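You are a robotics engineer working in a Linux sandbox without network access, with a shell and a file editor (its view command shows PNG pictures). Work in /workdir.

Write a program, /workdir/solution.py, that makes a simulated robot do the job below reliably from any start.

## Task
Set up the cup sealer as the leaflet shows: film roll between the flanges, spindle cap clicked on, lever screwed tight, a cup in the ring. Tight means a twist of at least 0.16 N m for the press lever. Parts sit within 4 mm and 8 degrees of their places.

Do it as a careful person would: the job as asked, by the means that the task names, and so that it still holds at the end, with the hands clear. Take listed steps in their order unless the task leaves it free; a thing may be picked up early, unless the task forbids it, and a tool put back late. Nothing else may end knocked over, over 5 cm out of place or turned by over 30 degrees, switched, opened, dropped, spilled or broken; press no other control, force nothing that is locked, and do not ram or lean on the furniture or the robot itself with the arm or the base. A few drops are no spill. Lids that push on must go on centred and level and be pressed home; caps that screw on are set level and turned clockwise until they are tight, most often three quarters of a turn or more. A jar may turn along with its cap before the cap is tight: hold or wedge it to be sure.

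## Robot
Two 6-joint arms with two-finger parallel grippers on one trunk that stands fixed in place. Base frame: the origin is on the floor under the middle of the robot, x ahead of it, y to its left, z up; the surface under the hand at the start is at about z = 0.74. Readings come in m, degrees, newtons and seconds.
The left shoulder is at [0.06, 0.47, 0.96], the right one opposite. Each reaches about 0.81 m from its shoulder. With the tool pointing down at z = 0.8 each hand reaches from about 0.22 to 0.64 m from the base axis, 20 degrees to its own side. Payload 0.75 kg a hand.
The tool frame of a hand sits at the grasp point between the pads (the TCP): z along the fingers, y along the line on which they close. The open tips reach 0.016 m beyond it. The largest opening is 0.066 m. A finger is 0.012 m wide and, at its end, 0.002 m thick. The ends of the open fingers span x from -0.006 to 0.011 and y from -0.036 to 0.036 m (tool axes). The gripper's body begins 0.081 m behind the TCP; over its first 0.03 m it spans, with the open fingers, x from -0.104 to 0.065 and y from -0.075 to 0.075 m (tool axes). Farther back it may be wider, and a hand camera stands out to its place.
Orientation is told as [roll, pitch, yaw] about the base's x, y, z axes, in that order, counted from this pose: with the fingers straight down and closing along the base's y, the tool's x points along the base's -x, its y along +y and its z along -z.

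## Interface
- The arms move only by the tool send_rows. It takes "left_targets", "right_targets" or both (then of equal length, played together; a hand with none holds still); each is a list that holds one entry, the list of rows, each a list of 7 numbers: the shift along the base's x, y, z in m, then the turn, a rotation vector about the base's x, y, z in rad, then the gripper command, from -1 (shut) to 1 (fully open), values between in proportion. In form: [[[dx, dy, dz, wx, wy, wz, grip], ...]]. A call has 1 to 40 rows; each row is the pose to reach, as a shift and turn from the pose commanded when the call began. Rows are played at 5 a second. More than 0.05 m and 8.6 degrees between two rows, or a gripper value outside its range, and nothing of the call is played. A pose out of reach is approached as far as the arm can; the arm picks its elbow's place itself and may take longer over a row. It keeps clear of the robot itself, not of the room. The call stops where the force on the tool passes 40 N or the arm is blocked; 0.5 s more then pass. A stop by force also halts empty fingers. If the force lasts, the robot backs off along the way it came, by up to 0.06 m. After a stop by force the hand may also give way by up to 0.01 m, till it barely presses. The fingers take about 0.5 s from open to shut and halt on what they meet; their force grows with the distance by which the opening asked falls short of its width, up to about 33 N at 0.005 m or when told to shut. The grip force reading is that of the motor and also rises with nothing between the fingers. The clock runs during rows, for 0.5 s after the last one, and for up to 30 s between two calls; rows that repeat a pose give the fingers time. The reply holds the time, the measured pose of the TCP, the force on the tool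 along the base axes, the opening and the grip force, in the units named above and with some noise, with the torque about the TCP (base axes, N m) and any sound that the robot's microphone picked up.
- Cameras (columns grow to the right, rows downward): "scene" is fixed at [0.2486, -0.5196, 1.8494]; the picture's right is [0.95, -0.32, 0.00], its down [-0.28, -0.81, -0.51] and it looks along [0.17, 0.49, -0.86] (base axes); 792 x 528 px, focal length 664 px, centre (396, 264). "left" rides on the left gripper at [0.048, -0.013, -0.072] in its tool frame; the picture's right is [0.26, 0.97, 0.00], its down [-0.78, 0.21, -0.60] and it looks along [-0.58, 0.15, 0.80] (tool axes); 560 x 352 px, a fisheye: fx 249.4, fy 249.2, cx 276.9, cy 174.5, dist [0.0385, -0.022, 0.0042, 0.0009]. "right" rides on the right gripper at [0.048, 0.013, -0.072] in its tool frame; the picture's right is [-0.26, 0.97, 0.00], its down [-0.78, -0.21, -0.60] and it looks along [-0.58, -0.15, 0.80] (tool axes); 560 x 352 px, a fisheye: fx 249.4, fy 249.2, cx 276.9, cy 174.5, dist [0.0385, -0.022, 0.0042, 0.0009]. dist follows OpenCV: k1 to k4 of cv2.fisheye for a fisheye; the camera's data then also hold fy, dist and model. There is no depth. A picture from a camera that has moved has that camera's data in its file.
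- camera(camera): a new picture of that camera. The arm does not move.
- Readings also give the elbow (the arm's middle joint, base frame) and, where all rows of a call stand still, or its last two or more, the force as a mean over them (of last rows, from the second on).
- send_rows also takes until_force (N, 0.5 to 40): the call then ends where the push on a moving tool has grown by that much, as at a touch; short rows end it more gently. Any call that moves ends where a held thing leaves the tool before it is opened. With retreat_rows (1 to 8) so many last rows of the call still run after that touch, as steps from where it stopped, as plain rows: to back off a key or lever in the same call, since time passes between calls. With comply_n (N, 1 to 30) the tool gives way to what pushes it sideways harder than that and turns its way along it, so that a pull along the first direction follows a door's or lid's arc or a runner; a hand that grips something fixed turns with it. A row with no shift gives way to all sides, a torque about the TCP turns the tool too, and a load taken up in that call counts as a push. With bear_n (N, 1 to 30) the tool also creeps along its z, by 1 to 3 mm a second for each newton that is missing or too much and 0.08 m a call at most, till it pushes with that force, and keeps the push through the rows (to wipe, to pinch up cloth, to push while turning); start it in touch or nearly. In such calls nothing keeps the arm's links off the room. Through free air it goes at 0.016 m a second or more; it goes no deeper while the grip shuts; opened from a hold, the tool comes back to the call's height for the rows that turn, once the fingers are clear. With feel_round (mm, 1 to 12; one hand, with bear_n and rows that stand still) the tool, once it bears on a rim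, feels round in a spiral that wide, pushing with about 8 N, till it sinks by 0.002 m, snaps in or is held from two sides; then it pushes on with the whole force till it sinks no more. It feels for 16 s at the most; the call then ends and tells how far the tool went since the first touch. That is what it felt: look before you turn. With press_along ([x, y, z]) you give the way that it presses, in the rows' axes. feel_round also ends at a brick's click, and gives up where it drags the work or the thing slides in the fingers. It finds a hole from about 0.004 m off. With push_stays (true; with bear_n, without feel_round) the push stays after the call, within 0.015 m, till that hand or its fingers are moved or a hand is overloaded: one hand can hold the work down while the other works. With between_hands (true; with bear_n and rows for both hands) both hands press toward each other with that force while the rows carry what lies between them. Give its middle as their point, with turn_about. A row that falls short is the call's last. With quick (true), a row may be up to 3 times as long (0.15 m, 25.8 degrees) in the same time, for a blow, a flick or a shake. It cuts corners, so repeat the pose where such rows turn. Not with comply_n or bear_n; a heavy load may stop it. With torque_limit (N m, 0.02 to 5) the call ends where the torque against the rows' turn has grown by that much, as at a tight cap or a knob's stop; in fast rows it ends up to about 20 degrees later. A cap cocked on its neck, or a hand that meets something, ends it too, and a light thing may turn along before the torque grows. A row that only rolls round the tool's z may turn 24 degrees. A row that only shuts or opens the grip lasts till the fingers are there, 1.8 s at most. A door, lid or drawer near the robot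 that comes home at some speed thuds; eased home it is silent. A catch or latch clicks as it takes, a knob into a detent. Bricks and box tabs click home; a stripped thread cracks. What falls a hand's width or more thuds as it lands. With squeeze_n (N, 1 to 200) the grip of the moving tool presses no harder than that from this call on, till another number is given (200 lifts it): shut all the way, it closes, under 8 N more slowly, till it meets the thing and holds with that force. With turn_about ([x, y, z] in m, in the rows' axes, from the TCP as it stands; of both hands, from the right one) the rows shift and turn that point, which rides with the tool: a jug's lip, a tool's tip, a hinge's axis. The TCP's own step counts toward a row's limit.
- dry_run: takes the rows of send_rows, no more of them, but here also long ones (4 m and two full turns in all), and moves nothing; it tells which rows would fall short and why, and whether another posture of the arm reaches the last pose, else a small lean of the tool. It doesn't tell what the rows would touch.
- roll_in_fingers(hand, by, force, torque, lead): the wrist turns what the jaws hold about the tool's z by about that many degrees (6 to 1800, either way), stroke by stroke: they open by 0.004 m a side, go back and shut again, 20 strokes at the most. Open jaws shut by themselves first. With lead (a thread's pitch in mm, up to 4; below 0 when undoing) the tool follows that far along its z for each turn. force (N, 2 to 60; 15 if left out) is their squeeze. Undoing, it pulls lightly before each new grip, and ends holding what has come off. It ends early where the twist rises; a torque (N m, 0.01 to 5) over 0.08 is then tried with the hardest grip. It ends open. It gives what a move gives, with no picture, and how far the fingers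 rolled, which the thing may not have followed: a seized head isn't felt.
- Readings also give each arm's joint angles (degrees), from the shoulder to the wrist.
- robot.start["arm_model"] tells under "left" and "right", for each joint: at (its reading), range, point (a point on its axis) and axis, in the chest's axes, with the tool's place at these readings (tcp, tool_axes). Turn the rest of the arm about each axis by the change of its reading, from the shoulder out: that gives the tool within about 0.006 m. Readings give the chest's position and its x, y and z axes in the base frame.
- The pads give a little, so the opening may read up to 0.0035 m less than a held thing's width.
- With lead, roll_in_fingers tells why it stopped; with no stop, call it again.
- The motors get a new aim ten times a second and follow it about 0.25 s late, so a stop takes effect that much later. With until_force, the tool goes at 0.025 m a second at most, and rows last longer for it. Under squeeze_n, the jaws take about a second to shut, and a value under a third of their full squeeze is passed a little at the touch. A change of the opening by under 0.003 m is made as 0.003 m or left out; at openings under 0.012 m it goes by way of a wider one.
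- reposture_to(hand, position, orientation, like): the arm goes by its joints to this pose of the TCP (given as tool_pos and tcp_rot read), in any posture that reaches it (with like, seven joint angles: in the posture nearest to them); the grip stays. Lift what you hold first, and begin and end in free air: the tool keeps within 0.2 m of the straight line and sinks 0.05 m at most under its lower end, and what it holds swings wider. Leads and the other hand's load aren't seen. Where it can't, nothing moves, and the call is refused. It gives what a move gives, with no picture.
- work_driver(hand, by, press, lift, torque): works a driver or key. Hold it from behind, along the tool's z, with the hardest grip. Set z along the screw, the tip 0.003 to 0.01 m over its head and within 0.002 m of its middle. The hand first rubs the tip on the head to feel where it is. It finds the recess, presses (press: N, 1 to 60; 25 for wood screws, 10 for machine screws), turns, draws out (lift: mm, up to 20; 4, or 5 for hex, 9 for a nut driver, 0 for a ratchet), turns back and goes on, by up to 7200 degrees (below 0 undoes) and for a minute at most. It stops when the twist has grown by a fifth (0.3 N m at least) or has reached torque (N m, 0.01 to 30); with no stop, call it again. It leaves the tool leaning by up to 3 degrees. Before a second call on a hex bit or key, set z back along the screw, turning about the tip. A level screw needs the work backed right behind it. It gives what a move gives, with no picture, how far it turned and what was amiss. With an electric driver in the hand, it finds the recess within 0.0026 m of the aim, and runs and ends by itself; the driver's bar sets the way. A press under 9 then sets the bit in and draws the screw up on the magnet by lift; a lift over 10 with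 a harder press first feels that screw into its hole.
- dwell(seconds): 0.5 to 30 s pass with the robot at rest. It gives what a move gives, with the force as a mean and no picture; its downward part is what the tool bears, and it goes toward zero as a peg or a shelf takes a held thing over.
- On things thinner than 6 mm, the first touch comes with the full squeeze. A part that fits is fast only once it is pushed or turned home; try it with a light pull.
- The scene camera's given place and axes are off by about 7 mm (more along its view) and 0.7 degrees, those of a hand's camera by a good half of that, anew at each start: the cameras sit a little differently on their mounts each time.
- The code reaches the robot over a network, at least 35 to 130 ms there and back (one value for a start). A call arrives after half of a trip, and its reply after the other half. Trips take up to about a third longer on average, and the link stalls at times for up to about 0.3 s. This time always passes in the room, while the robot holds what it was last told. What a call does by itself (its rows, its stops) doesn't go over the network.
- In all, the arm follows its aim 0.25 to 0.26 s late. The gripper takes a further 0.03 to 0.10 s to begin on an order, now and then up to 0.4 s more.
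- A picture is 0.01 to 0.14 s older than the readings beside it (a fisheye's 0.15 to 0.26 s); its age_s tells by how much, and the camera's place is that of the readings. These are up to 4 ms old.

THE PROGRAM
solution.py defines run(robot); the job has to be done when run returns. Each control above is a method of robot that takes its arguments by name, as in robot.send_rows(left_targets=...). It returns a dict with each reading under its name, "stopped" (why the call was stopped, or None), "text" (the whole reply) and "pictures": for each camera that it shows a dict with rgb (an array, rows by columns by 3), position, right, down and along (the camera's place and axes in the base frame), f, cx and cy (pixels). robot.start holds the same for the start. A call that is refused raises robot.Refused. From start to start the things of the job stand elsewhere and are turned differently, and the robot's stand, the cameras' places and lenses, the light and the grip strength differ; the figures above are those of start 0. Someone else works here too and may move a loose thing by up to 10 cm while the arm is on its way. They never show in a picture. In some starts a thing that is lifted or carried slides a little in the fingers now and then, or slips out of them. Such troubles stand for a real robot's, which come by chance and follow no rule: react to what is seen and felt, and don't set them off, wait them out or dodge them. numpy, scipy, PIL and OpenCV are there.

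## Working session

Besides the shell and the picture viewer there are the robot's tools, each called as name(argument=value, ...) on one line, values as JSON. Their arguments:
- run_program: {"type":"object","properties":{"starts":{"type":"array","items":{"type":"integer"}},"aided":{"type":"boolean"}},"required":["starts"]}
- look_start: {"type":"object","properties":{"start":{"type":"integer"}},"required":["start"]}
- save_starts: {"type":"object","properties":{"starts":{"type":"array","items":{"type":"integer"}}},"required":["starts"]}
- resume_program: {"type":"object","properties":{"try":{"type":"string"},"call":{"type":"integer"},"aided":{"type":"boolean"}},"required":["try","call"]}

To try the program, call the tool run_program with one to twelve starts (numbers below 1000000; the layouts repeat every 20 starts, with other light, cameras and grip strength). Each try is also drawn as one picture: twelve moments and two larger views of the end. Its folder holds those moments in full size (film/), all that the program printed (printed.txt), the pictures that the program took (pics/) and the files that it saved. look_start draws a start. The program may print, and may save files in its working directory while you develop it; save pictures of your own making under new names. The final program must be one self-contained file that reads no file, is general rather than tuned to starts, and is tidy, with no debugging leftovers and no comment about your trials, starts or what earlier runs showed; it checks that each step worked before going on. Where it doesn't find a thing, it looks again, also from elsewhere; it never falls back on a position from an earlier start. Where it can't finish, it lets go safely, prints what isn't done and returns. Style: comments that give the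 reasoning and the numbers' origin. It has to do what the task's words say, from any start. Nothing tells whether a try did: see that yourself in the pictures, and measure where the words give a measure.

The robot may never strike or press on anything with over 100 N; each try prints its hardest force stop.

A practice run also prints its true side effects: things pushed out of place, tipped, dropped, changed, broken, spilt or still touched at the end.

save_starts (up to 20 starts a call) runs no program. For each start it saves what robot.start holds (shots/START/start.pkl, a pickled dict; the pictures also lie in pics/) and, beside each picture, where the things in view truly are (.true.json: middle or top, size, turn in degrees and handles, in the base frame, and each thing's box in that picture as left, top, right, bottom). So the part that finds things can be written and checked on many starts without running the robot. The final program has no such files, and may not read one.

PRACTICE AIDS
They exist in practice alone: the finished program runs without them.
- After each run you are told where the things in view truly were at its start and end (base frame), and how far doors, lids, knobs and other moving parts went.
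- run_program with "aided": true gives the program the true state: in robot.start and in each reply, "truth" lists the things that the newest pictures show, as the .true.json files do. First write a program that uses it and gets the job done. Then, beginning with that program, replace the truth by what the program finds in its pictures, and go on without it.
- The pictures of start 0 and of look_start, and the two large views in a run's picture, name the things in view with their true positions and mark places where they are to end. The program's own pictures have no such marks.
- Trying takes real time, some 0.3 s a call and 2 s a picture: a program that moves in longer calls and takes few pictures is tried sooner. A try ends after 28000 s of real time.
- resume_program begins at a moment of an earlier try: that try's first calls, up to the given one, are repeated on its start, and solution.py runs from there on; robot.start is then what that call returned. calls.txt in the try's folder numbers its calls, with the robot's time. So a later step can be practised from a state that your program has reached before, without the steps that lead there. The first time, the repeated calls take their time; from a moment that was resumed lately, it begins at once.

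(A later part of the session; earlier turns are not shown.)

```bash
cd /workdir && cat src/h_hand.py
```

```text
# ---------------------------------------------------------------- moving a hand

OPEN = 0.066
STIFFNESS = np.array([135, 50, 230, 40, 60, 20])  # N m per rad: the motors' torque against how far they lag


class Stopped(Trouble):
    """The robot ended a move by itself."""


class Friction:
    """How far each joint's command must lead for the joint to move: a sag, plus a dead band in the way it goes.

    Per joint, a Kalman filter learns (sag, sag per N m of gravity, dead band) from where each move ends."""

    def __init__(self):
        self.x = np.array([[0, 0, 0, 0, 0, 0], [0, -0.13, -0.1, -0.25, -0.13, -0.04],
                           [0.16, 0.9, 0.42, 0.15, 0.28, 0.2]]).T * DEG
        doubt = np.array([[0.1, 0.3, 0.2, 0.15, 0.15, 0.15], [0.001, 0.04, 0.05, 0.2, 0.2, 0.2],
                          [0.05, 0.15, 0.1, 0.06, 0.08, 0.08]]).T * DEG
        self.P = doubt[:, :, None] ** 2 * np.eye(3)

    def lead(self, moment, way):
        return self.x[:, 0] + self.x[:, 1] * moment + self.x[:, 2] * way

    def doubt(self, angles):
        self.P[:, 0, 0] += np.square(angles)

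    def learn(self, moment, way, lead):
        miss = lead - self.lead(moment, way)
        for j in np.flatnonzero(np.abs(way) > 0.99):
            h = np.array([1, moment[j], way[j]])
            # Friction differs by about 0.1 degrees from move to move; a miss far beyond that is more likely a touch.
            total = h @ self.P[j] @ h + (0.1 * DEG) ** 2
            total *= max(1.0, abs(miss[j]) / (3 * math.sqrt(total)))
            gain = self.P[j] @ h / total
            self.x[j] += gain * miss[j]
            self.P[j] -= np.outer(gain, gain) * total


class Hand:
    """One arm. Poses are the true ones of the fingers; postures are true joint angles unless named as read."""

    def __init__(self, robot, side, room, calibration):
        self.robot, self.side, self.room, self.calibration = robot, side, room, calibration
        self.friction = Friction()
        self.mount, self.wood = MOUNT[side], None
        self.grip = OPEN  # the opening asked for
        self.held, self.width = None, 0.0  # the part in the fingers, and its width there
        self.command = None  # the pose last commanded, to which rows are relative
        self.other = None
        self.note(robot.start)

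    # -- readings

    def call(self, control, **arguments):
        reply = getattr(self.robot, control)(**arguments)
        self.other.note(reply)
        self.note(reply)
        return reply

    def note(self, reply):
        side = self.side
        self.reply = reply
        self.opening = reply[side + "_opening"]
        self.force = np.array(reply[side + "_ft_force"], float)
        turn = Rotation.from_euler("xyz", reply[side + "_tcp_rot"], degrees=True).as_matrix() @ DOWN
        self.read = np.radians(reply[side + "_joint angles"])[[0, 1, 3, 4, 5, 6]]
        self._sharpen(pose(turn, reply[side + "_tool_pos"]), 0.05 * DEG, 0.035 * DEG)
        self.announce()

    def announce(self):
        """Tell the room where this arm and its load are."""
        tool, (shoulder, _, elbow, wrist, _, _), _ = chain(self.side, self.q)
        own = {self.side + " hand": (hand_shape(self.opening), tool),
               self.side + " forearm": (LIMB, frame(wrist - elbow, EY, elbow)),
               self.side + " upper arm": (LIMB, frame(elbow - shoulder, EY, shoulder))}
        if self.held is not None:
            self.held.pose = self.tool @ self.held.in_hand
            own[self.held.name] = (self.held.shape, self.held.pose)
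        self.room.things.update(own)
        self.room.own[self.side] = tuple(own)

    def _sharpen(self, T, turn_doubt, joint_doubt):
        """Joint angles come rounded to 0.1 degrees, or 1 mm at the hand; a read pose gives them more finely."""
        F = forward(self.side, self.read)
        weights = 1 / np.array([turn_doubt] * 3 + [0.1 * MM] * 3)
        J = jacobian(self.side, self.read, F[:3, 3]) * weights[:, None]
        miss = np.r_[rot_vector(T[:3, :3] @ F[:3, :3].T), T[:3, 3] - F[:3, 3]] * weights
        self.read = self.read + np.linalg.solve(J.T @ J + np.eye(6) / joint_doubt ** 2, J.T @ miss)

    @property
    def q(self):
        return self.read + self.calibration.errors(self.side, self.read)

    @property
    def tool(self):
        return self.calibration.tool(self.side, self.read)

    def posture(self, T):
        return inverse(self.side, T @ inv(self.calibration.hand(self.side)))

    def balls(self):
        if self.held is None:
            return hand_balls(self.side, max(self.opening, self.grip))
        own = self.held.shape.balls
        return np.r_[hand_balls(self.side, self.opening), np.c_[apply(self.held.in_hand, own[:, :3]), own[:, 3]]]

    def look(self):
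        view = View(self.call("camera", camera=self.side)["pictures"][self.side])
        self._sharpen(view.given @ inv(MOUNT[self.side]), 0.02 * DEG, 0.1 * DEG)
        return self.study(view)

    def study(self, view):
        """Tell a picture what is in its way, and find its true pose from the sealer in it."""
        view.usable &= ~finger_mask(view, self.mount, self.opening)
        view.blockers = {name: thing for name, thing in self.room.things.items() if not name.startswith(self.side)}
        view.wood, view.read = self.wood, {hand.side: hand.read for hand in (self, self.other)}
        self.calibration.learn(self.side, self.read, self.mount, view)
        view.blockers["sealer"] = self.room.things["sealer"] = (SEALER, self.calibration.sealer())
        return view

    # -- motion

    def reposture(self, q):
        """Go by the robot's own joint move, which also makes the commanded pose known."""
        T = forward(self.side, q)
        angles = Rotation.from_matrix(T[:3, :3] @ DOWN).as_euler("xyz", degrees=True)
        self.call("reposture_to", hand=self.side, position=T[:3, 3].tolist(), orientation=angles.tolist(),
                  like=np.insert(np.degrees(q), 2, 0).tolist())
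        self.command = T

    def send(self, commands, **options):
        """Play commanded postures as rows, with more rows put in where a step is near the limit of 0.05 m or 8.6 degrees."""
        poses, last = [], self.command
        for T in forward_many(self.side, np.array(commands))[0]:
            distance, angle = apart(last, T)
            count = int(max(distance / 0.047, angle / (8 * DEG))) + 1
            poses += [between(last, T, (k + 1) / count) for k in range(count)]
            last = T
        for first in range(0, len(poses), 40):
            batch = poses[first:first + 40]
            rows = [[*(T[:3, 3] - self.command[:3, 3]).tolist(), *rot_vector(T[:3, :3] @ self.command[:3, :3].T).tolist(),
                     min(1.0, self.grip / OPEN * 2 - 1)] for T in batch]
            self.call("send_rows", **{self.side + "_targets": [rows]}, **options)
            self.command = batch[-1]
            if self.reply["stopped"]:
                self.command = forward(self.side, self.read)
                raise Stopped("the %s arm was stopped: %s" % (self.side, self.reply["stopped"]))

    def strain(self, q, push=(0, 0, 0)):
        """How far the joints give under the held part's weight and under a push with the tool."""
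        tool = forward(self.side, q)
        torque = jacobian(self.side, q, tool[:3, 3])[3:].T @ push
        if self.held is not None:
            torque += jacobian(self.side, q, apply(tool @ self.held.in_hand, self.held.centre))[5] * self.held.weight
        return torque / STIFFNESS

    def aim(self, q, way=0.0, push=(0, 0, 0)):
        """The command that takes the joints, going this way, to a read posture."""
        return q + self.friction.lead(moments(self.side, q), way) + self.strain(q, push)

    def follow(self, path, push=None, **options):
        """Follow postures, one a row, leading each joint by its friction; at the end the lead is taken back.

        A push, even one of zero, says that the hand may touch something; it builds up over the first rows."""
        path = np.array(path) - [self.calibration.errors(self.side, q) for q in path]
        # Under 0.01 degrees a row, a joint's creep inside its dead band keeps up with less than the full lead.
        ways = np.clip(np.diff(np.r_[[self.read if push is None else path[0]], path], axis=0) / (0.01 * DEG), -1, 1)
        force = np.zeros(3) if push is None else np.array(push, float)
        commands = [self.aim(q, way, force * min(1.0, (k + 1) / 4)) for k, (q, way) in enumerate(zip(path, ways))]
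        self.friction.doubt(0.02 * DEG + 0.15 * DEG * min(1.0, effort(path[-1] - self.read) / 0.3))
        self.send(commands + [self.aim(path[-1], ways[-1], force)] * 2 + [self.aim(path[-1], 0, force)], **options)
        if push is None:
            self.friction.learn(moments(self.side, path[-1]), ways[-1], commands[-1] - self.strain(path[-1]) - self.read)

    def travel(self, goal, speed=0.16):
        """Go to a posture by a path that keeps clear of everything known."""
        corners = self.room.route(self.side, self.q, goal, self.balls())
        self.follow([a + (b - a) * share for a, b in zip(corners, corners[1:])
                     for share in eased(max(effort(b - a), 0.35 * np.abs(b - a).max()) / speed)])

    def trace(self, poses, push=None, **options):
        path = self.posture(np.array(poses))
        if slack(path).min() < -6 * DEG:
            raise Trouble("a straight move of the %s hand leaves its reach" % self.side)
        self.follow(path, push, **options)

    def line(self, T, speed=0.06, start=None, push=None, **options):
        """Go to a pose in a straight line, from where the hand is or from start."""
        start = self.tool if start is None else start
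        distance, angle = apart(start, T)
        shares = eased(max(distance, 0.15 * angle) / speed)
        self.trace([between(start, T, share) for share in (shares if push is None else np.r_[0, shares])], push, **options)

    def wiggle(self, T, point, way, radius, force):
        """Press a point of the tool frame along a way while it circles about where pose T has it and rocks about the way."""
        side = frame(way, np.roll(way, 1))[:3, :3]
        angles = np.arange(33) * 2 * math.pi / 10
        sizes = radius * np.minimum(1, np.minimum(angles, angles[::-1]) / 3)
        self.trace([shift(size * side @ (math.cos(a), math.sin(a), 0)) @ turned(T, way * 4 * size * math.sin(0.62 * a), apply(T, point))
                    for a, size in zip(angles, sizes)], force * way)

    def settle(self, T, point=(0, 0, 0), tolerance=1.0 * MM, along=None, tries=6):
        """Bring a point of the tool frame to where pose T has it, by the readings; errors along a given axis count little.

        A joint lands about 0.1 degrees off its aim, so the last millimetre is left to as few joints as will do."""
        goal = apply(T, point)
        weights = np.eye(6) * ([0.03] * 3 + [1] * 3)  # a degree weighs like half a millimetre
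        if along is not None:
            weights[3:, 3:] -= 0.8 * np.outer(along, along)
        for attempt in range(tries + 1):
            tool, q = self.tool, self.q
            miss = weights @ np.r_[rot_vector(T[:3, :3] @ tool[:3, :3].T), goal - apply(tool, point)]
            if norm(miss) < tolerance or attempt == tries:
                break
            J = weights @ jacobian(self.side, q, apply(tool, point))
            options = []
            for use in grid(*[(False, True)] * 6)[1:]:
                step = np.zeros(6)
                step[use] = np.linalg.solve(J[:, use].T @ J[:, use] + 1e-5 * np.eye(use.sum()), J[:, use].T @ miss)
                options.append((norm(miss - J @ step) ** 2 + np.square(J[:, use] * 0.09 * DEG).sum(), step))
            step = min(options, key=lambda option: option[0])[1]
            self.follow([q + step * share for share in eased(effort(step) / 0.03)])
        return norm(miss)

    def set_grip(self, opening, rows=3, **options):
        """Move the fingers only, with the arm's command in the middle of its dead bands, so that it pushes nowhere."""
        self.grip = opening
        self.send([self.aim(self.read)] * rows, **options)


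def eased(seconds):
    """The shares of a move, one for each row of 0.2 s, starting and ending gently."""
    count = max(1, math.ceil(seconds / 0.2))
    speeds = np.minimum(np.minimum(np.arange(count + min(count - 1, 2)), np.arange(count + min(count - 1, 2))[::-1]) + 1, 3)
    return np.cumsum(speeds) / speeds.sum()


def viewpoints(hand, target, ways, distances, costs=0.0):
    """Postures from which the hand's camera looks at a point, which then shows just beyond the open fingertips.

    The best come first: by the cost given for each way, by how near they look from and by how far the arm must go."""
    rolls = twists(np.outer(np.arange(0, 360, 15) * DEG, (0, 0, 1, 0, 0, 0)))
    centring = pose(rot(swing(unit((0, -0.15, 1)), EZ))) @ inv(hand.mount)
    eyes = np.array([[frame(way, np.array([0.3, 1, 0.1]), target - unit(way) * d) for d in distances] for way in ways])
    Q = hand.posture(eyes[:, :, None] @ rolls @ centring)
    costs = (np.reshape(costs, (-1, 1, 1)) + 2 * np.array(distances)[:, None] + 0.5 * effort(Q - hand.q) + 0.1 * np.abs(Q[..., 3]))
    reached = slack(Q) > 3 * DEG
    Q = Q[reached][np.argsort(costs[reached])[:600]]
    return Q[hand.room.gaps(hand.side, Q, hand_balls(hand.side, OPEN)) > 0.03] if len(Q) else Q
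```

```bash
cd /workdir && cat src/m_job.py src/try1.py src/dbg.py
```

```text
# ---------------------------------------------------------------- looking, picking and placing

PARK = {side: inverse(side, pose(DOWN, (0.28, SHOULDER[side][1], 1.15))) for side in SENSE}


class Bench:
    """The two hands and what they know of the table."""

    def __init__(self, robot):
        self.robot, self.room = robot, Room()
        scene = View(robot.start["pictures"]["scene"])
        place, share = find_sealer(scene)
        self.calibration = Calibration(*place)
        self.room.things.update(sealer=(SEALER, self.calibration.sealer()), leaflet=(LEAFLET, find_leaflet(scene)))
        self.hands = [Hand(robot, side, self.room, self.calibration) for side in ("right", "left")]
        for hand, other in (self.hands, self.hands[::-1]):
            hand.other = other
            view = View(robot.start["pictures"][hand.side])
            hand.mount = fit_mount(hand.side, view, hand.opening)[0]
            hand.study(view)
        for hand in self.hands:
            hand.reposture(PARK[hand.side])
        self.parts, self.block = make_parts(), make_block()

    # -- looking

    def use(self, hand):
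        """One arm works at a time; the other waits over its own side of the table."""
        other = hand.other
        if other.held is None and effort(other.q - PARK[other.side]) > 0.08:
            other.travel(PARK[other.side])
        return hand

    def peek(self, hand, postures):
        """A picture from the first of these postures that can be reached, as a list of one view or none."""
        hand.grip = OPEN
        for q in postures[:3]:
            try:
                hand.travel(q)
            except NoPath:
                continue
            return [hand.look()]
        return []

    def tour(self, hand):
        """Pictures of the sealer in unlike postures, for the calibration, and then of the hand's side of the table."""
        side, views, used = -SENSE[self.use(hand).side], [], [hand.q]
        for target, way in (((-0.03, 0, 0.18), (0.5, -0.6 * side, -0.6)), ((0.03, 0.06 * side, 0.2), (0.1, -0.7 * side, -0.7)),
                            ((-0.08, 0, 0.15), (0.4, -0.8 * side, -0.5))):
            Q = viewpoints(hand, apply(self.calibration.sealer(), target), [way], (0.3, 0.36))
            views += self.peek(hand, sorted(Q, key=lambda q: -min(norm(q - u) for u in used)) if views else Q)
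            used.append(hand.q)
        for x, y in ((0.34, 0.2), (0.52, 0.22), (0.68, 0.22), (0.66, 0.42), (0.5, 0.42), (0.34, 0.4)):
            views += self.overlook(hand, (x, self.calibration.sealer()[1, 3] + side * y))
        return views

    def overlook(self, hand, place):
        target, ways = np.array([*place, TABLE + 0.01]), np.array([(0, 0, -1), (0.25, 0, -1), (0.5, 0, -1)])
        hidden = [self.room.hidden(target - 0.34 * way, target[None], self.room.own[hand.side])[0] for way in ways]
        return self.peek(hand, viewpoints(hand, target, ways, (0.34, 0.38), 0.1 * np.arange(3) + hidden))

    def survey(self):
        """Find every part. Until they are known, the hands stay above the tallest of them."""
        self.room.floor = TABLE + 0.21
        seen = {hand: self.tour(hand) for hand in self.hands}
        self.room.floor = TABLE
        for hand, views in seen.items():
            for view in views:
                view.pose = self.calibration.tool(hand.side, view.read[hand.side]) @ hand.mount
                view.doubt = np.diag(Calibration.LEFT_OVER)
        self.room.things["leaflet"] = (LEAFLET, refit_leaflet(seen[self.hands[0]], self.room.things["leaflet"][1]))
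        for hand, views in seen.items():
            for view in views:
                view.blockers.update({name: self.room.things[name] for name in ("sealer", "leaflet")})
            hand.wood = wood_tone(views)
            for view in views:
                view.wood = hand.wood
        finder, found = Finder(sum(seen.values(), [])), []
        for part in self.parts + [self.block]:
            fit = finder.find(part, found, 12)
            if fit is not None:
                part.pose = fit.pose
                found.append(part)
                for view in finder.views:
                    view.blockers[part.name] = (part.shape, part.pose)
        inner, roll, outer, cap = self.parts[:4]
        # They come lying the way they go on: the flanges' hubs apart, the roll's mark and the cap's closed end to the right.
        if inner in found and outer in found and inner.pose[1, 2] < outer.pose[1, 2]:
            inner.pose, outer.pose = outer.pose, inner.pose
        for part in (roll, cap):
            if part in found and part.pose[1, 2] < 0:
                part.pose = turned(part.pose, math.pi * part.pose[:3, 0], part.middle)
        for part in found:
            self.record(part, part.pose, True)

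    def record(self, part, T, on_table=False):
        part.pose = T
        self.room.things[part.name] = (part.shape, T)
        if on_table and part.its_rest() is not None:
            self.room.things[part.name + " rest"] = part.its_rest()

    def side_view(self, hand, part, unlike=(), target=None):
        """A close picture that shows much of a part, along a way well apart from the given ones."""
        target = part.middle if target is None else target
        ways = np.array([(math.cos(a) * math.cos(b), math.sin(a) * math.cos(b), -math.sin(b))
                         for b, count in ((88 * DEG, 1), (62 * DEG, 8), (40 * DEG, 14), (20 * DEG, 18))
                         for a in np.arange(count) * 2 * math.pi / count])
        own = [name for name in self.room.things if name.startswith(hand.side)]
        costs = []
        for way in ways:
            points = apply(part.pose, part.shape.edges(apply(inv(part.pose), target - 0.25 * way))[0][::4])
            hidden = self.room.hidden(target - 0.25 * way, points, (*own, part.name)).mean()
            alike = max([0] + [1 - math.sqrt(max(0, 1 - (way @ other) ** 2)) / 0.75 for other in unlike])
            costs.append(1.5 * hidden + 1.2 * alike)
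        return self.peek(hand, viewpoints(hand, target, ways, (0.18, 0.23, 0.29, 0.36), costs))

    def close_fit(self, hand, part, views):
        """Fit a resting part in views of which the last is the hand's present one. Also gives the pose for that hand's use."""
        fit = part.fit(views, part.pose, 3 * MM, 2.5 * DEG, 2 * MM, 2 * DEG)
        if not fit.believable:
            raise Trouble("the %s is not where it was" % part.name)
        self.record(part, fit.pose)
        return hand.tool @ hand.mount @ inv(views[-1].pose) @ fit.seen[-1]

    # -- picking

    def take(self, hand, part, grips, in_part, views):
        """Grip a part that has just been seen in these views."""
        back = shift((0, 0, -STAND_OFF))
        hand.grip = grips.opening
        self.use(hand).travel(hand.posture(part.pose @ in_part @ back))
        tool = self.close_fit(hand, part, views + [hand.look()]) @ in_part
        hand.line(tool @ shift((0, 0, -0.03)))
        hand.settle(tool @ shift((0, 0, -0.03)), along=tool[:3, 2], tolerance=1.5 * MM, tries=2)
        hand.line(tool, 0.03)
        hand.settle(tool, tolerance=1.5 * MM, tries=2)
        hand.set_grip(0.0, 6)
        if not -0.0045 < hand.opening - grips.width < 0.004:
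            width = hand.opening
            self.back_off(hand, grips.opening)
            raise Trouble("the fingers closed to %.0f mm on the %s" % (width / MM, part.name))
        hand.held, hand.width, part.in_hand = part, grips.width, inv(in_part)
        part.in_hand[[0, 2], 3] += apply(inv(hand.tool), tool[:3, 3])[[0, 2]]

    def back_off(self, hand, opening):
        hand.held = None
        hand.set_grip(min(opening, OPEN), 4)
        hand.line(hand.tool @ shift((0, 0, -STAND_OFF)), 0.05)

    def check_hold(self, hand, views):
        """Find how the held part sits in the fingers. The pictures are true to the sealer, so what the hand's own
        readings err by is taken up here too."""
        part, tool, carried = hand.held, hand.tool, []
        for view in views:
            # The hand may have moved since a picture was taken; the picture moves with it.
            move = tool @ inv(self.calibration.tool(hand.side, view.read[hand.side]))
            carried.append(copy.copy(view))
            carried[-1].pose = move @ view.pose
            carried[-1].blockers = {name: (shape, move @ T) for name, (shape, T) in view.blockers.items()}
        # Flat pads leave it free to slide along them and to turn about the line on which they close.
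        spread = np.diag([1.5 * DEG, 3 * DEG, 1.5 * DEG, 2.5 * MM, 1.2 * MM, 2.5 * MM])
        fit = track([v.hues() for v in carried] if part.glints else carried, part.shape, tool, spread, part.in_hand, (part.name,))
        if fit.share < 0.35 or fit.support < 15:
            return False
        part.in_hand = inv(tool) @ fit.pose
        hand.announce()
        return True

    def watch(self, hand, target):
        """Have the idle hand look at the held part from two sides, and then make way."""
        views = [hand.look()]
        for _ in range(2):
            views += self.side_view(hand.other, hand.held, [unit(target - v.pose[:3, 3]) for v in views[1:]], target)
        if not self.check_hold(hand, views):
            raise Trouble("the %s is not in the fingers as it was" % hand.held.name)
        self.use(hand)

    def pick(self, part, seat):
        rating, hand, grips, in_part = choose_grip(self.hands, part, seat)
        if rating < -1:
            raise Trouble("no grip serves for the %s" % part.name)
        views = self.side_view(self.use(hand), part, [(part.pose @ in_part @ hand.mount)[:3, 2]])
        self.close_fit(hand, part, views)
        rating, hand, grips, in_part = choose_grip([hand], part, seat)
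        self.take(hand, part, grips, in_part, views)
        hand.friction.doubt(0.2 * DEG)
        hand.line(shift(EZ * LIFT) @ hand.tool, 0.04)
        self.check_hold(hand, [hand.look()])
        return hand

    # -- placing

    def put(self, hand, seat):
        """Put the held part in the mouth of a seat; gives the guide along which it goes on."""
        part = hand.held
        ratings = rate_placing(hand, part, seat, spun(part, inv(part.in_hand)[None]), hand.width)[..., 0]
        slant, k = best_index(ratings)
        if ratings[slant, k] < -0.2:
            raise Trouble("held like this, the %s can't be put in" % part.name)
        guide = Guide(hand, seat, spun(part, np.eye(4)[None])[k, 0], slant)
        hand.travel(hand.posture(guide.tool(seat.mouth + RUN_UP)))
        for attempt in range(3):
            self.watch(hand, apply(guide.tool(seat.mouth + RUN_UP / 2), guide.nose))
            hand.line(guide.tool(seat.mouth + 0.006), 0.03)
            hand.settle(guide.tool(seat.mouth + 0.006), guide.nose, along=guide.way, tries=4)
            if guide.enter():
                return guide
            hand.line(guide.tool(seat.mouth + RUN_UP), 0.03)
        raise Trouble("the %s doesn't go in" % part.name)

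    def let_go(self, hand):
        self.back_off(hand, hand.width + 0.012)

    def measure(self, hand, part, seat):
        """How far a part is short of its seat, from the hand's present picture and one from aside."""
        views = [hand.look()]
        views += self.side_view(hand, part, [unit(part.middle - views[0].pose[:3, 3])])
        fit = part.fit(views, part.pose, 3 * MM, 3 * DEG, 3 * MM, 3 * DEG)
        if not fit.believable:
            raise Trouble("the %s isn't seen where it was put" % part.name)
        self.record(part, fit.pose)
        place = self.calibration.sealer() @ seat.place
        miss = apply(place, part.centre) - part.middle
        way = self.calibration.sealer()[:3, :3] @ seat.way
        print('   %s: short %.1f aside %.1f tilt %.1f'%(part.name, miss@way/MM, norm(miss-way*(miss@way))/MM, norm(swing(place[:3,2],part.pose[:3,2]))/DEG))
        return miss @ way, views

    def fit_in(self, part):
        hand = self.pick(part, part.seat)
        guide = self.put(hand, part.seat)
        guide.slide(guide.furthest())
        self.let_go(hand)
        for _ in range(5):
            short, views = self.measure(hand, part, part.seat)
            if short < 2.5 * MM:
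                return
            rating, end, hand, grips, in_part = choose_slide(self.hands, part, short)
            if rating < -1:
                raise Trouble("neither hand can take the %s further" % part.name)
            self.take(hand, part, grips, in_part, views)
            guide = Guide(hand, part.seat, spin_of(part, inv(self.calibration.sealer() @ part.seat.place) @ part.pose))
            guide.slide(end)
            self.let_go(hand)


class Guide:
    """The line along which a held part goes into its seat, as tool poses."""

    def __init__(self, hand, seat, spin, slant=0):
        self.hand, self.part, self.seat, self.spin, self.slant = hand, hand.held, seat, spin, slant

    def tool(self, short):
        return self.hand.calibration.sealer() @ self.seat.short_by(short, self.slant) @ self.spin @ inv(self.part.in_hand)

    @property
    def way(self):
        return self.hand.calibration.sealer()[:3, :3] @ self.seat.way

    @property
    def nose(self):
        return apply(self.part.in_hand, self.seat.nose)

    @property
    def short(self):
        return (apply(self.tool(0), self.nose) - apply(self.hand.tool, self.nose)) @ self.way

    def enter(self):
        """Go into the mouth. The arm is soft, so a miss only presses lightly; then the part is wiggled in."""
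        hand, mouth = self.hand, self.seat.mouth
        depth = min(mouth, 0.01)
        hand.line(self.tool(mouth - depth), 0.015, push=np.zeros(3))
        for radius in (2 * MM, 4 * MM, 6 * MM):
            if self.short < mouth - 0.55 * depth:
                return True
            hand.wiggle(self.tool(mouth - 0.5 * depth), self.nose, self.way, radius, 2.0)
        return self.short < mouth - 0.55 * depth

    def furthest(self):
        """How near to its seat the hand can bring the part in comfort."""
        for end in np.arange(0, self.seat.safe, 0.006):
            runs = np.array([self.tool(d) for d in np.linspace(self.seat.safe, end, 4)])
            places = runs @ self.part.in_hand
            if rate_moving(self.hand, self.part, places, inv(self.part.in_hand)[None], self.hand.width)[0] > 0.5:
                return end
        return self.seat.safe

    def slide(self, end):
        """Go on to `end` short of the seat; right into the seat it is pressed lightly."""
        hand = self.hand
        hand.line(self.tool(end), 0.04, self.tool(self.short), self.way * (3.0 if end == 0 else 0.5))
        for force in (3.0, 6.0):
            if self.short > end + 3 * MM:
                hand.wiggle(self.tool(end), self.nose, self.way, 2 * MM, force)


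def run(robot):
    b=Bench(robot); b.survey(); DBG.on=True
    try:
        for p in b.parts[:4]: b.fit_in(p)
    except Exception:
        print(traceback.format_exc()[-900:])

# ---- development hooks
import pickle, traceback
from PIL import Image, ImageDraw
np.set_printoptions(precision=1, suppress=True, linewidth=200)
class DBG: n=0; robot=None; t=0; bench=None; log=open('log.txt','w')
def say(*a): print('%6.1f'%DBG.t,*a,file=DBG.log,flush=True)
def dump(fit,label):
    ims=[]
    for o,sure in fit.found:
        v=o.view; im=cv2.resize(v.rgb,None,fx=1.5,fy=1.5,interpolation=cv2.INTER_CUBIC).copy()
        for p,s in zip(o.pixels,sure):
            q=(p+.5)*1.5-.5; cv2.circle(im,(int(q[0]*16),int(q[1]*16)),11,(0,255,0) if s>.5 else (255,0,255),-1,cv2.LINE_AA,4)
        f=getattr(v,'fit',None)
        if f is not None and f is not fit:
            for o2,sure2 in f.found:
                for p in o2.pixels:
                    q=(p+.5)*1.5-.5; cv2.circle(im,(int(q[0]*16),int(q[1]*16)),8,(0,200,255),-1,cv2.LINE_AA,4)
        ims.append(im[::-1,::-1])
    if ims:
        DBG.n+=1; I=Image.fromarray(np.concatenate(ims,axis=1)); ImageDraw.Draw(I).text((3,3),'%d %s'%(DBG.n,label),fill=(255,255,0)); I.save('f%03d.jpg'%DBG.n,quality=88)
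    return DBG.n
_track=track; DBG.on=False
def track(views,shape,*a,**k):
    f=_track(views,shape,*a,**k)
    if DBG.on and shape is not SEALER:
        import sys
        fr=sys._getframe(1); who=fr.f_code.co_name+'<'+fr.f_back.f_code.co_name
        if 'find' not in who: say('  fit f%03d'%dump(f,who),who,'share %.2f support %.0f z'%(f.share,f.support),f.x,'sealer',' '.join('-' if getattr(v,'fit',None) is None else '%.2f/%.0f'%(v.fit.share,v.fit.support) for v in views))
    return f
_note=Hand.note
def note(self,r):
    _note(self,r); DBG.t=r['time']
    extra=[l for l in r['text'].split('\n') if l and not l.startswith(('time','left','right','chest'))]
    if extra and DBG.on and self.side=='left': say('  TEXT',' | '.join(extra)[:300])
Hand.note=note
def wrapm(cls,name,after):
    f=getattr(cls,name)
    def g(self,*a,**k):
        r=f(self,*a,**k)
        if DBG.on: after(self,r,*a,**k)
        return r
    setattr(cls,name,g)
def err(h,T): return (h.tool[:3,3]-T[:3,3])*1000
wrapm(Hand,'line',lambda h,r,T,*a,**k: say('  line',h.side[0],'err',err(h,T),'F',h.force,'q',(h.q/DEG).round()))
wrapm(Hand,'settle',lambda h,r,T,*a,**k: say('  settle %.1f'%(r*1000),err(h,T)))
wrapm(Hand,'wiggle',lambda h,r,T,p,w,rad,F: say('  wiggle',rad,F,err(h,T),'F',h.force))
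wrapm(Hand,'travel',lambda h,r,q,*a,**k: say('  travel',h.side[0],(q/DEG).round(),'err',(h.q-q)/DEG))
wrapm(Hand,'set_grip',lambda h,r,*a,**k: say('  grip %.1f force %.1f'%(h.opening*1000,h.reply[h.side+'_finger_force'])))
wrapm(Guide,'enter',lambda g,r: say(' enter',r,'depth %.1f'%((g.seat.mouth-g.short)*1000)))
wrapm(Guide,'slide',lambda g,r,end: say(' slide to %.1f: short %.1f'%(end*1000,g.short*1000)))
_cg=choose_grip
def choose_grip(hands,part,seat):
    r=_cg(hands,part,seat)
    if r[1]: say('choose',part.name,'%.2f'%r[0],r[1].side,part.grips.index(r[2]),'p',r[3][:3,3]*1000,'z',r[3][:3,2])
    return r
_cs=choose_slide
def choose_slide(hands,part,short):
    r=_cs(hands,part,short)
    if r[2]: say('slide',part.name,'%.2f'%r[0],'to %.0f'%(r[1]*1000),r[2].side,part.grips.index(r[3]),'p',r[4][:3,3]*1000,'z',r[4][:3,2])
    return r
```

```bash
cd /workdir && cat src/head.py src/a_geom.py src/b_shape.py src/d_arm.py src/e_models.py
```

```text
import copy
import functools
import math

import cv2
import numpy as np
from scipy.spatial import cKDTree
from scipy.spatial.transform import Rotation

# ---------------------------------------------------------------- geometry

EX, EY, EZ = np.eye(3)
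DOWN = np.diag([-1.0, 1.0, -1.0])  # tool axes at roll = pitch = yaw = 0
MM = 0.001
DEG = math.pi / 180


def unit(v):
    v = np.asarray(v, float)
    return v / max(np.linalg.norm(v), 1e-12)


def norm(v):
    return float(np.linalg.norm(v))


def wrap(angle):
    return (angle + math.pi) % (2 * math.pi) - math.pi


def rot(vector):
    return cv2.Rodrigues(np.asarray(vector, float))[0]


def rot_vector(R):
    return Rotation.from_matrix(R).as_rotvec()


def rot_x(a):
    c, s = math.cos(a), math.sin(a)
    return np.array([[1, 0, 0], [0, c, -s], [0, s, c]])


def rot_y(a):
    c, s = math.cos(a), math.sin(a)
    return np.array([[c, 0, s], [0, 1, 0], [-s, 0, c]])


def rot_z(a):
    c, s = math.cos(a), math.sin(a)
    return np.array([[c, -s, 0], [s, c, 0], [0, 0, 1]])


def pose(R=None, p=(0, 0, 0)):
    T = np.eye(4)
    if R is not None:
        T[:3, :3] = R
    T[:3, 3] = p
    return T


def shift(p):
    return pose(None, p)


def twist(d):
    """The small motion with rotation vector d[:3] and shift d[3:]."""
    return pose(rot(d[:3]), d[3:6])


def untwist(T):
    return np.r_[rot_vector(T[:3, :3]), T[:3, 3]]


def inv(T):
    return pose(T[:3, :3].T, -T[:3, :3].T @ T[:3, 3])


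def apply(T, points):
    return np.asarray(points, float) @ T[:3, :3].T + T[:3, 3]


def frame(z, y, p=(0, 0, 0)):
    """The pose at p with this z axis and a y axis as near to y as can be."""
    z = unit(z)
    y = unit(y - z * np.dot(z, y))
    return pose(np.c_[np.cross(y, z), y, z], p)


def turned(T, vector, centre):
    """T turned by a rotation vector about a point."""
    R = rot(vector)
    return pose(R, centre - R @ centre) @ T


def swing(a, b):
    """The shortest rotation vector that takes direction a to direction b."""
    c = np.cross(a, b)
    return unit(c) * math.atan2(norm(c), np.dot(a, b))


def between(A, B, share):
    w = rot_vector(B[:3, :3] @ A[:3, :3].T)
    return pose(rot(w * share) @ A[:3, :3], A[:3, 3] + (B[:3, 3] - A[:3, 3]) * share)


def apart(A, B):
    """Distance and angle between two poses."""
    cos = (np.sum(A[:3, :3] * B[:3, :3]) - 1) / 2
    return norm(A[:3, 3] - B[:3, 3]), math.acos(min(1.0, max(-1.0, cos)))


# ---------------------------------------------------------------- edge models

class Shape:
    """A rigid thing as its edges and as the solids that hide them. Built in mm, kept in m."""

    def __init__(self, spacing=3.0, clear=False):
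        self.spacing, self.clear = spacing, clear  # a clear thing hides nothing
        self.tags = []
        self.points, self.tangents = np.zeros((0, 3)), np.zeros((0, 3))
        self.lengths, self.owners = np.zeros(0), np.zeros(0, int)
        self.cones, self.solids = [], []

    def _tag(self, tag):
        if tag not in self.tags:
            self.tags.append(tag)
        return self.tags.index(tag)

    def _count(self, length):
        return max(2, int(round(length / self.spacing)))

    def _add(self, points, tangents, length, tag):
        n = len(points)
        self.points = np.r_[self.points, points * MM]
        self.tangents = np.r_[self.tangents, tangents]
        self.lengths = np.r_[self.lengths, np.full(n, length * MM / n)]
        self.owners = np.r_[self.owners, np.full(n, self._tag(tag))]

    def line(self, *corners, tag=""):
        for a, b in zip(np.array(corners[:-1], float), np.array(corners[1:], float)):
            n = self._count(norm(b - a))
            along = (np.arange(n)[:, None] + 0.5) / n
            self._add(a + (b - a) * along, np.tile(unit(b - a), (n, 1)), norm(b - a), tag)
        return self

    def circle(self, centre, radius, axis=2, tag=""):
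        n = max(8, self._count(2 * math.pi * radius))
        a = np.arange(n)[:, None] * 2 * math.pi / n
        u, v = np.eye(3)[(axis + 1) % 3], np.eye(3)[(axis + 2) % 3]
        self._add(np.array(centre) + radius * (np.cos(a) * u + np.sin(a) * v),
                  np.cos(a) * v - np.sin(a) * u, 2 * math.pi * radius, tag)
        return self

    def box(self, xs, ys, zs, tag="", edges=True, bore=None):
        """A box; bore = (x, y, radius) is a hole through it along z."""
        if edges:
            for z in zs:
                self.line(*[(xs[i], ys[j], z) for i, j in ((0, 0), (0, 1), (1, 1), (1, 0), (0, 0))], tag=tag)
            for x in xs:
                for y in ys:
                    self.line((x, y, zs[0]), (x, y, zs[1]), tag=tag)
        ends = np.sort(np.array([xs, ys, zs], float), axis=1) * MM
        self.solids.append((ends[:, 0], ends[:, 1], 2, None, None if bore is None else np.array(bore) * MM))
        return self

    def tube(self, ends, radius, bore=0.0, at=(0, 0), axis=2, tag="", rims=(0, 1), solid=True):
        """A cylinder, or with two radii a cone, along an axis; at gives the other two coordinates."""
        radii = np.broadcast_to(np.array(radius, float), 2)
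        centres = np.array([np.insert(np.array(at, float), axis, e) for e in ends])
        for i in rims:
            self.circle(centres[i], radii[i], axis, tag)
            if bore:
                self.circle(centres[i], bore, axis, tag)
        self.cones.append((centres * MM, radii * MM, self._count(abs(ends[1] - ends[0])), self._tag(tag)))
        return self.ring(ends, radii.min(), bore, at, axis) if solid else self

    def ring(self, ends, radius, bore=0.0, at=(0, 0), axis=2):
        """A round solid without edges."""
        low, high = (np.insert(np.add(at, side * radius), axis, end) * MM for side, end in zip((-1.0, 1.0), sorted(ends)))
        self.solids.append((low, high, axis, np.r_[at, radius] * MM, np.r_[at, bore] * MM if bore else None))
        return self

    def edges(self, eye):
        """Edge points, tangents, lengths and tags, with the outlines of round parts as seen from eye."""
        parts = [(self.points, self.tangents, self.lengths, self.owners)]
        for centres, radii, n, tag in self.cones:
            length = norm(centres[1] - centres[0])
            axis = (centres[1] - centres[0]) / length
            height = (eye - centres[0]) @ axis
            out = eye - centres[0] - height * axis
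            cos = (radii[0] + (radii[1] - radii[0]) * height / length) / max(norm(out), 1e-9)
            if abs(cos) < 0.97:
                out = unit(out)
                along = (np.arange(n)[:, None] + 0.5) / n
                for side in (-1, 1):
                    radial = cos * out + side * math.sqrt(1 - cos * cos) * np.cross(axis, out)
                    a, b = centres + radii[:, None] * radial
                    parts.append((a + (b - a) * along, np.tile(unit(b - a), (n, 1)),
                                  np.full(n, length / n), np.full(n, tag)))
        return [np.concatenate(c) for c in zip(*parts)]

    def hides(self, eye, points, margin=-0.4 * MM):
        """Which points have a solid between them and the eye. The solids grow by margin."""
        d = points - eye
        d[np.abs(d) < 1e-9] = 1e-9
        hidden = np.zeros(len(points), bool)
        if self.clear or not self.solids:
            return hidden
        near = np.flatnonzero(np.less(*_through_box(eye, d, *self.bounds, margin)))
        for low, high, axis, outer, bore in self.solids if len(near) else []:
            enter, leave = _through_box(eye, d[near], low, high, margin)
            crossed = (enter < leave) & ~hidden[near]
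            if not crossed.any():
                continue
            k, enter, leave = near[crossed], enter[crossed], leave[crossed]
            plane = [i for i in range(3) if i != axis]
            if outer is not None:
                a, b = _through_circle(eye[plane] - outer[:2], d[k][:, plane], outer[2] + margin)
                enter, leave = np.maximum(enter, a), np.minimum(leave, b)
            hit = enter < leave
            if bore is not None:
                a, b = _through_circle(eye[plane] - bore[:2], d[k][:, plane], bore[2] - margin)
                hit &= (enter < a) | (leave > b)
            hidden[k] = hit
        return hidden

    def distance(self, points):
        """The distance of points from the solids; below zero inside them."""
        nearest = np.full(len(points), 9.0)
        for low, high, axis, outer, bore in self.solids:
            out = np.maximum(low - points, points - high)
            plane = [i for i in range(3) if i != axis]
            if outer is not None:
                out[:, plane[0]] = np.linalg.norm(points[:, plane] - outer[:2], axis=1) - outer[2]
                out[:, plane[1]] = -9.0
            if bore is not None:
                out[:, plane[0]] = np.maximum(out[:, plane[0]],
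                                              bore[2] - np.linalg.norm(points[:, plane] - bore[:2], axis=1))
            nearest = np.minimum(nearest, np.linalg.norm(np.maximum(out, 0), axis=1) + np.minimum(out.max(1), 0))
        return nearest

    def bounds(self):
        return np.min([s[0] for s in self.solids], axis=0), np.max([s[1] for s in self.solids], axis=0)

    def balls(self):
        """Balls (x, y, z, radius) that stand for the shape while it is carried."""
        balls = [np.c_[self.points, np.zeros(len(self.points))][::max(1, len(self.points) // 40)]]
        for centres, radii, _, _ in self.cones:
            count = int(norm(centres[1] - centres[0]) / max(radii.min(), 15 * MM))
            if count > 1:
                balls.append(np.linspace(*np.c_[centres, radii], count + 2)[1:-1])
        return np.concatenate(balls)


def _through_box(origin, d, low, high, margin):
    """Where the segments from origin to origin + d enter and leave a box."""
    a, b = ((low - margin - origin) / d).T, ((high + margin - origin) / d).T
    first, last = np.minimum(a, b), np.maximum(a, b)
    return (np.maximum(np.maximum(first[0], first[1]), np.maximum(first[2], 0)),
            np.minimum(np.minimum(last[0], last[1]), np.minimum(last[2], 1)))


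def _through_circle(origin, d, radius):
    """Where rays enter and leave a circle about zero; an empty span for those that miss it."""
    a, b = (d * d).sum(1), d @ origin
    disc = b * b - a * (origin @ origin - radius * radius)
    root = np.sqrt(np.maximum(disc, 0))
    return np.where(disc > 0, (-b - root) / a, 9.0), np.where(disc > 0, (-b + root) / a, -9.0)


# ---------------------------------------------------------------- arm kinematics

# Link lengths and joint ranges as robot.start["arm_model"] gives them.
SHOULDER = {"left": np.array([0.06, 0.47, 0.96]), "right": np.array([0.06, -0.47, 0.96])}
SENSE = {"left": -1.0, "right": 1.0}  # the left arm's three rolling joints count the other way
UPPER_ARM, FOREARM, HAND = np.array([0.0595, 0.0, 0.3]), 0.3, 0.1998
RANGES = np.array([[-175, 175], [-104, 70], [2, 178], [-175, 175], [-105, 126], [-175, 175]]) * DEG
# The hand cameras on their nominal mounts, in the tool frame.
MOUNT = {side: frame((-0.577, -0.152 * s, 0.8024), np.array([-0.7756, -0.2052 * s, -0.597]),
                     (0.0483, 0.0127 * s, -0.0724)) for side, s in SENSE.items()}


def chain(side, q):
    """The tool pose, and a point on and the direction of each joint's axis."""
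    s = SENSE[side]
    R1 = rot_z(s * q[0])
    elbow = SHOULDER[side] + R1 @ rot_y(q[1]) @ UPPER_ARM
    R3 = R1 @ rot_y(q[1] + q[2])
    wrist = elbow + FOREARM * R3[:, 2]
    R4 = R3 @ rot_z(s * q[3])
    R6 = R4 @ rot_y(q[4]) @ rot_z(s * q[5])
    return (pose(R6, wrist + HAND * R6[:, 2]),
            np.array([SHOULDER[side], SHOULDER[side], elbow, wrist, wrist, wrist]),
            np.array([s * EZ, R1[:, 1], R1[:, 1], s * R3[:, 2], R4[:, 1], s * R6[:, 2]]))


def forward(side, q):
    return chain(side, q)[0]


def inverse(side, T):
    """The joint angles for tool poses, elbow up and wrist bent forward. Out of reach, the elbow comes out straight."""
    s = SENSE[side]
    x, y, z = np.moveaxis(T[..., :3, 3] - HAND * T[..., :3, 2] - SHOULDER[side], -1, 0)
    upper, lean = norm(UPPER_ARM), math.atan2(UPPER_ARM[0], UPPER_ARM[2])
    cos = np.clip((x * x + y * y + z * z - upper ** 2 - FOREARM ** 2) / (2 * upper * FOREARM), -1, 1)
    bend, waist = np.arccos(cos), np.arctan2(y, x)
    shoulder = np.arctan2(np.hypot(x, y), z) - lean - np.arctan2(FOREARM * np.sin(bend), upper + FOREARM * cos)
    forearm = Rotation.from_euler("ZY", np.c_[np.ravel(waist), np.ravel(shoulder + bend + lean)])
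    M = forearm.inv().as_matrix().reshape(T[..., :3, :3].shape) @ T[..., :3, :3]
    return np.stack([s * waist, shoulder, bend + lean, s * np.arctan2(M[..., 1, 2], M[..., 0, 2]),
                     np.arccos(np.clip(M[..., 2, 2], -1, 1)), s * np.arctan2(M[..., 2, 1], -M[..., 2, 0])], axis=-1)


def forward_many(side, Q):
    """Tool poses and elbows for many postures."""
    s = SENSE[side]
    upper = Rotation.from_euler("ZY", np.c_[s * Q[:, 0], Q[:, 1]])
    fore = upper * Rotation.from_euler("Y", Q[:, 2:3])
    T = np.tile(np.eye(4), (len(Q), 1, 1))
    T[:, :3, :3] = (fore * Rotation.from_euler("ZYZ", Q[:, 3:] * (s, 1, s))).as_matrix()
    elbows = SHOULDER[side] + upper.apply(UPPER_ARM)
    T[:, :3, 3] = elbows + fore.apply((0, 0, FOREARM)) + HAND * T[:, :3, 2]
    return T, elbows


def jacobian(side, q, point):
    """The tool's turn and the shift of a point that rides on it, for each joint's turn."""
    _, points, axes = chain(side, q)
    return np.c_[axes, np.cross(axes, point - points)].T


def moments(side, q):
    """Gravity's moment about each joint in N m. Upper arm, forearm and hand of such an arm weigh about 0.8 kg each."""
    T, points, axes = chain(side, q)
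    centres = np.array([0.3 * points[1] + 0.7 * points[2], 0.4 * points[2] + 0.6 * points[3], apply(T, (-0.02, 0, -0.1))])
    borne = np.array([centres[k:].sum(0) - len(centres[k:]) * p for k, p in zip((0, 0, 1, 2, 2, 2), points)])
    return (np.cross(borne, (0, 0, -0.8 * 9.81)) * axes).sum(1)


# The postures in use: inside the ranges by more than the readings err, the elbow never quite straight and
# the wrist never straight, as there the robot's choice of joints for a pose can't be foreseen.
LOWEST = np.array([-100, -95, 24, -165, 16, -168]) * DEG
HIGHEST = np.array([100, 66, 168, 165, 120, 168]) * DEG


def slack(Q):
    """How far postures are inside those bounds."""
    return np.minimum(Q - LOWEST, HIGHEST - Q).min(-1)


# ---------------------------------------------------------------- the things, measured in pictures (mm)

TABLE = 0.74

# The sealer's frame: origin on the table under the middle of its base, x to its back, y to its left.
SPINDLE_X, SPINDLE_Z, SPINDLE_TIP, SPINDLE_ROOT, SPINDLE_R = 129.8, 312.6, -107.4, 79.2, 11.7
HOLE_X, TRAY_TOP = -112.9, 135.0
BOSS_X, BOSS_TOP = 43.5, 265.1
LOW_FORK, TOP_FORK = (-40.0, 157.4), (-4.4, 265.0)  # x and z of the floor of the slot
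RAIL_FRONT, RAIL_BACK = -159.6, -62.4


def sealer_shape():
    s = Shape(4.0).box((-174, 174), (-109.5, 109.5), (0, 12.5), "base")
    front, back, inner, outer, top, face, brow = -29.6, 162.8, 79.2, 84.3, 241.7, -14.3, 189.0
    s.box((face, back), (-outer, outer), (brow, top), edges=False)
    s.box((66, back), (-outer, outer), (12.5, top), edges=False)
    s.line((face, -inner, brow), (face, inner, brow), (face, inner, top), (face, -inner, top), (face, -inner, brow),
           tag="body").line((back, -outer, top), (back, outer, top), tag="body")
    for side in (-1, 1):
        ys = (side * inner, side * outer)
        s.circle((-160, side * 97.4, 13.5), 3.8, tag="base").circle((160, side * 97.4, 13.5), 3.8, tag="base")
        s.box((front, back), ys, (12.5, top), edges=False)
        s.line(*[(x, ys[1], z) for x, z in ((front, 12.5), (back, 12.5), (back, top), (front, top), (front, 12.5))],
               tag="body")
        s.line(*[(x, ys[0], z) for x, z in ((66, 12.5), (front, 12.5), (front, top), (face, top))], tag="body")
        s.box((-104.2, front), ys, (119.9, TRAY_TOP), "guide")
        for (x, floor), foot in ((LOW_FORK, TRAY_TOP), (TOP_FORK, top)):
            s.box((x - 10.2, x + 10.2), ys, (foot, floor), "fork")
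            for prong in (-1, 1):
                s.box((x + prong * 4.8, x + prong * 10.2), ys, (floor, floor + 15.2), "fork")
        s.box((RAIL_FRONT, RAIL_BACK), (side * 52.2, side * 55.2), (12.5, 17.8), "rail")
    s.box((RAIL_BACK, RAIL_BACK + 3), (-55.2, 55.2), (12.5, 17.8), "rail")
    s.box((101.2, 159.1), (inner, outer), (top, 341.3), "plate")
    s.tube((SPINDLE_TIP, SPINDLE_ROOT), SPINDLE_R, at=(SPINDLE_X, SPINDLE_Z), axis=1, tag="spindle")
    s.tube((top, BOSS_TOP), 13.5, at=(BOSS_X, 0), tag="boss").circle((BOSS_X, 0, BOSS_TOP), 5.3, tag="socket")
    s.box((-178.4, -24.6), (-78.8, 78.8), (128, TRAY_TOP), "tray", bore=(HOLE_X, 0, 51))
    return s.circle((HOLE_X, 0, TRAY_TOP), 51, tag="hole").circle((HOLE_X, 0, 128), 51, tag="hole")


SEALER = sealer_shape()

# The parts. Round ones have their axis along z; upright ones have their origin in the middle of their foot.
FLANGE = Shape(2.0).tube((0, 4), 44.2, 13.2).tube((4, 20), 18.5, 13.2, rims=(1,)).circle((0, 0, 4), 18.5)
ROLL = Shape(2.5).tube((-65, 65), 28.8, 13)
CAP = Shape(1.5).tube((0, 26.4), 18.4).circle((0, 0, 26.4), 12.2, tag="mouth")
ROLLER = Shape(2.0).tube((-77, 77), 7.2).tube((-91, 91), 3.4)
WINDER = Shape(2.0).tube((-77, 77), 7.9).tube((-91, 91), 3.7).tube((-108.5, -90.5), 14.6)
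RING = Shape(2.5).tube((8, 20), 56, 45, rims=(1,)).circle((0, 0, 8), 56).tube((0, 8), 49.5, 45, rims=(0,))
LEVER = (Shape(2.0).tube((0, 12), 4.6, rims=(0,), tag="stud").tube((12, 126), 6.6, rims=(0,))
         .tube((126, 132), (10, 14.7), rims=(0,)).tube((132, 194), 14.7, rims=()).tube((194, 200), (14.7, 10), rims=(1,)))
BLOCK = Shape(2.5).box((-35, 35), (-35, 35), (0, 50), bore=(0, 0, 8)).circle((0, 0, 50), 8)


def cup_shape():
    s = Shape(2.5, clear=True).tube((0, 102), (28.3, 45), rims=(0,), solid=False).ring((0, 2), 28.3)
    for low in range(0, 102, 17):
        outer = 28.3 + (45 - 28.3) * (low + 17) / 102
        s.ring((low, low + 17), outer, outer - 3.5)
    return s.ring((102, 104.5), 48, 44).circle((0, 0, 104), 48).circle((0, 0, 104.5), 44)


def pan_shape():
    s = Shape(2.5).box((-46, 46), (-49.5, 49.5), (0, 1.5), edges=False).box((-52.5, -50), (-24.5, 24.5), (0.5, 31.7), "tab")
    for side in (-1, 1):
        s.box((side * 46, side * 44), (-49.5, 49.5), (0, 15), edges=False)
        s.box((-46, 46), (side * 49.5, side * 47.5), (0, 15), edges=False)
        for x, y, z in ((46, 49.2, 15), (43.4, 46.5, 1.8), (46, 49.2, 0)):  # rim, floor and foot, short of the round corners
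            s.line((side * x, 4 - y, z), (side * x, y - 4, z)).line((4 - x, side * y, z), (x - 4, side * y, z))
    return s


CUP, PAN = cup_shape(), pan_shape()


# The leaflet is an A3 sheet that leans back by 30 degrees; its frame's z runs up the sheet from the middle of its foot.
LEAFLET = Shape(8.0).box((0, 0.5), (-211, 211), (0, 298))
LEAFLET_LEAN = pose(rot_y(30 * DEG))

# The table and the robot's platform with the two arms' feet, in the base frame.
FURNITURE = (Shape().box((190, 1500), (-1500, 1500), (600, TABLE / MM), edges=False)
             .box((-250, 180), (-595, 595), (790, 838), edges=False))
for _y in (-470, 470):
    FURNITURE.tube((838, 865), 105, at=(60, _y), rims=()).tube((865, 1010), 65, at=(60, _y), rims=())


TIP = 0.016  # the fingertips reach this far beyond the TCP
FINGER_BALLS = 28  # so many of the hand's balls, the first ones, are those of the fingers


def hand_balls(side, opening):
    """Balls (x, y, z, radius) that enclose the hand. All but those of the fingers include 4 mm to spare."""
    finger = np.array([(1, 1, 13, 2.5), (6, 1, 13, 2.5), (-2, 3.5, 5, 3.5), (8, 3.5, 5, 3.5), (-5, 6, -5, 4.7),
                       (9.5, 6, -5, 4.7), (-7.5, 9.5, -17, 7), (10.5, 9.5, -17, 7), (-10, 13.5, -33, 11),
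                       (12, 13.5, -33, 11), (-12, 14.5, -50, 13), (18, 14.5, -50, 13), (-12, 14.5, -68, 13),
                       (14, 14.5, -68, 13)]) + (0, opening * 500, 0, 0)
    rail = [(x, y, -90, 18) for x in (-10, 6) for y in range(-63, 64, 21)]
    motor = [(0, -12, -117, 30), (0, 12, -117, 30), (0, 0, -150, 36), (0, 0, -200, 46)]
    cameras = [(-82, -6, -112, 29), (-82, 6, -112, 29), (-48, 0, -120, 29),
               (52, 13 * SENSE[side], -80, 18), (40, 13 * SENSE[side], -97, 18)]
    return np.r_[finger, finger * (1, -1, 1, 1), rail, motor, cameras] * MM


def hand_shape(opening):
    """The hand as boxes: what it hides from the other hand's camera, and what the other arm has to keep clear of."""
    s, pad = Shape(), opening * 500
    for xs, ys, zs in (((-7, 12), (0, 6), (0, 16)), ((-14, 16), (0, 15), (-20, 0)), ((-25, 30), (2, 25), (-81, -20))):
        for side in (-1, 1):
            s.box(xs, side * (pad + np.array(ys)), zs, edges=False)
    return (s.box((-24, 20), (-77, 77), (-104, -76), edges=False).box((-107, 0), (-31, 31), (-140, -85), edges=False)
            .box((0, 66), (-28, 28), (-112, -66), edges=False).ring((-245, -100), 42))


LIMB = Shape().ring((-30, 300), 40)  # a forearm or an upper arm


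def finger_shape(opening):
    """The three straight edges by which each open finger stands out in its own hand's picture."""
    s = Shape(2.0)
    for side in (-1, 1):
        s.line(*[(x, side * (y + opening * 500), z) for x, y, z in
                 ((16.9, 20.0, -27.1), (8.5, 0.3, 16.0), (-1.3, -0.2, 14.7), (-22.5, 5.6, -45.1))])
    return s


# Two convex bodies that enclose a finger (x, distance from the pad, z): its point and its root.
FINGER_BODIES = (
    ((8.5, 0, 16), (-1.5, -0.3, 15), (8.5, 1.5, 16), (-1.5, 1.5, 15), (22, 3, -36), (19, 24, -35), (-25, 6, -52),
     (-25, 24, -52)),
    tuple((x, y, z) for x, z in ((19, -33), (28, -38), (30.5, -45), (28, -52), (25, -80), (-25, -80), (-25, -52))
          for y in (4.5, 24.5)))


def finger_mask(view, mount, opening):
    mask = np.zeros(view.usable.shape, np.uint8)
    share = np.linspace(0, 1, 7)[:, None, None, None]
    for side in (-1, 1):
        for body in FINGER_BODIES:
            corners = (np.array(body) + (0, opening * 500, 0)) * (1, side, 1) * MM
            points = apply(inv(mount), (corners[:, None] * share + corners[None] * (1 - share)).reshape(-1, 3))
            pixels = view.project(points[points[:, 2] > 0])
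            cv2.fillConvexPoly(mask, cv2.convexHull(np.rint(pixels).astype(np.int32)), 1)
    return cv2.dilate(mask, np.ones((7, 7), np.uint8)) > 0
```

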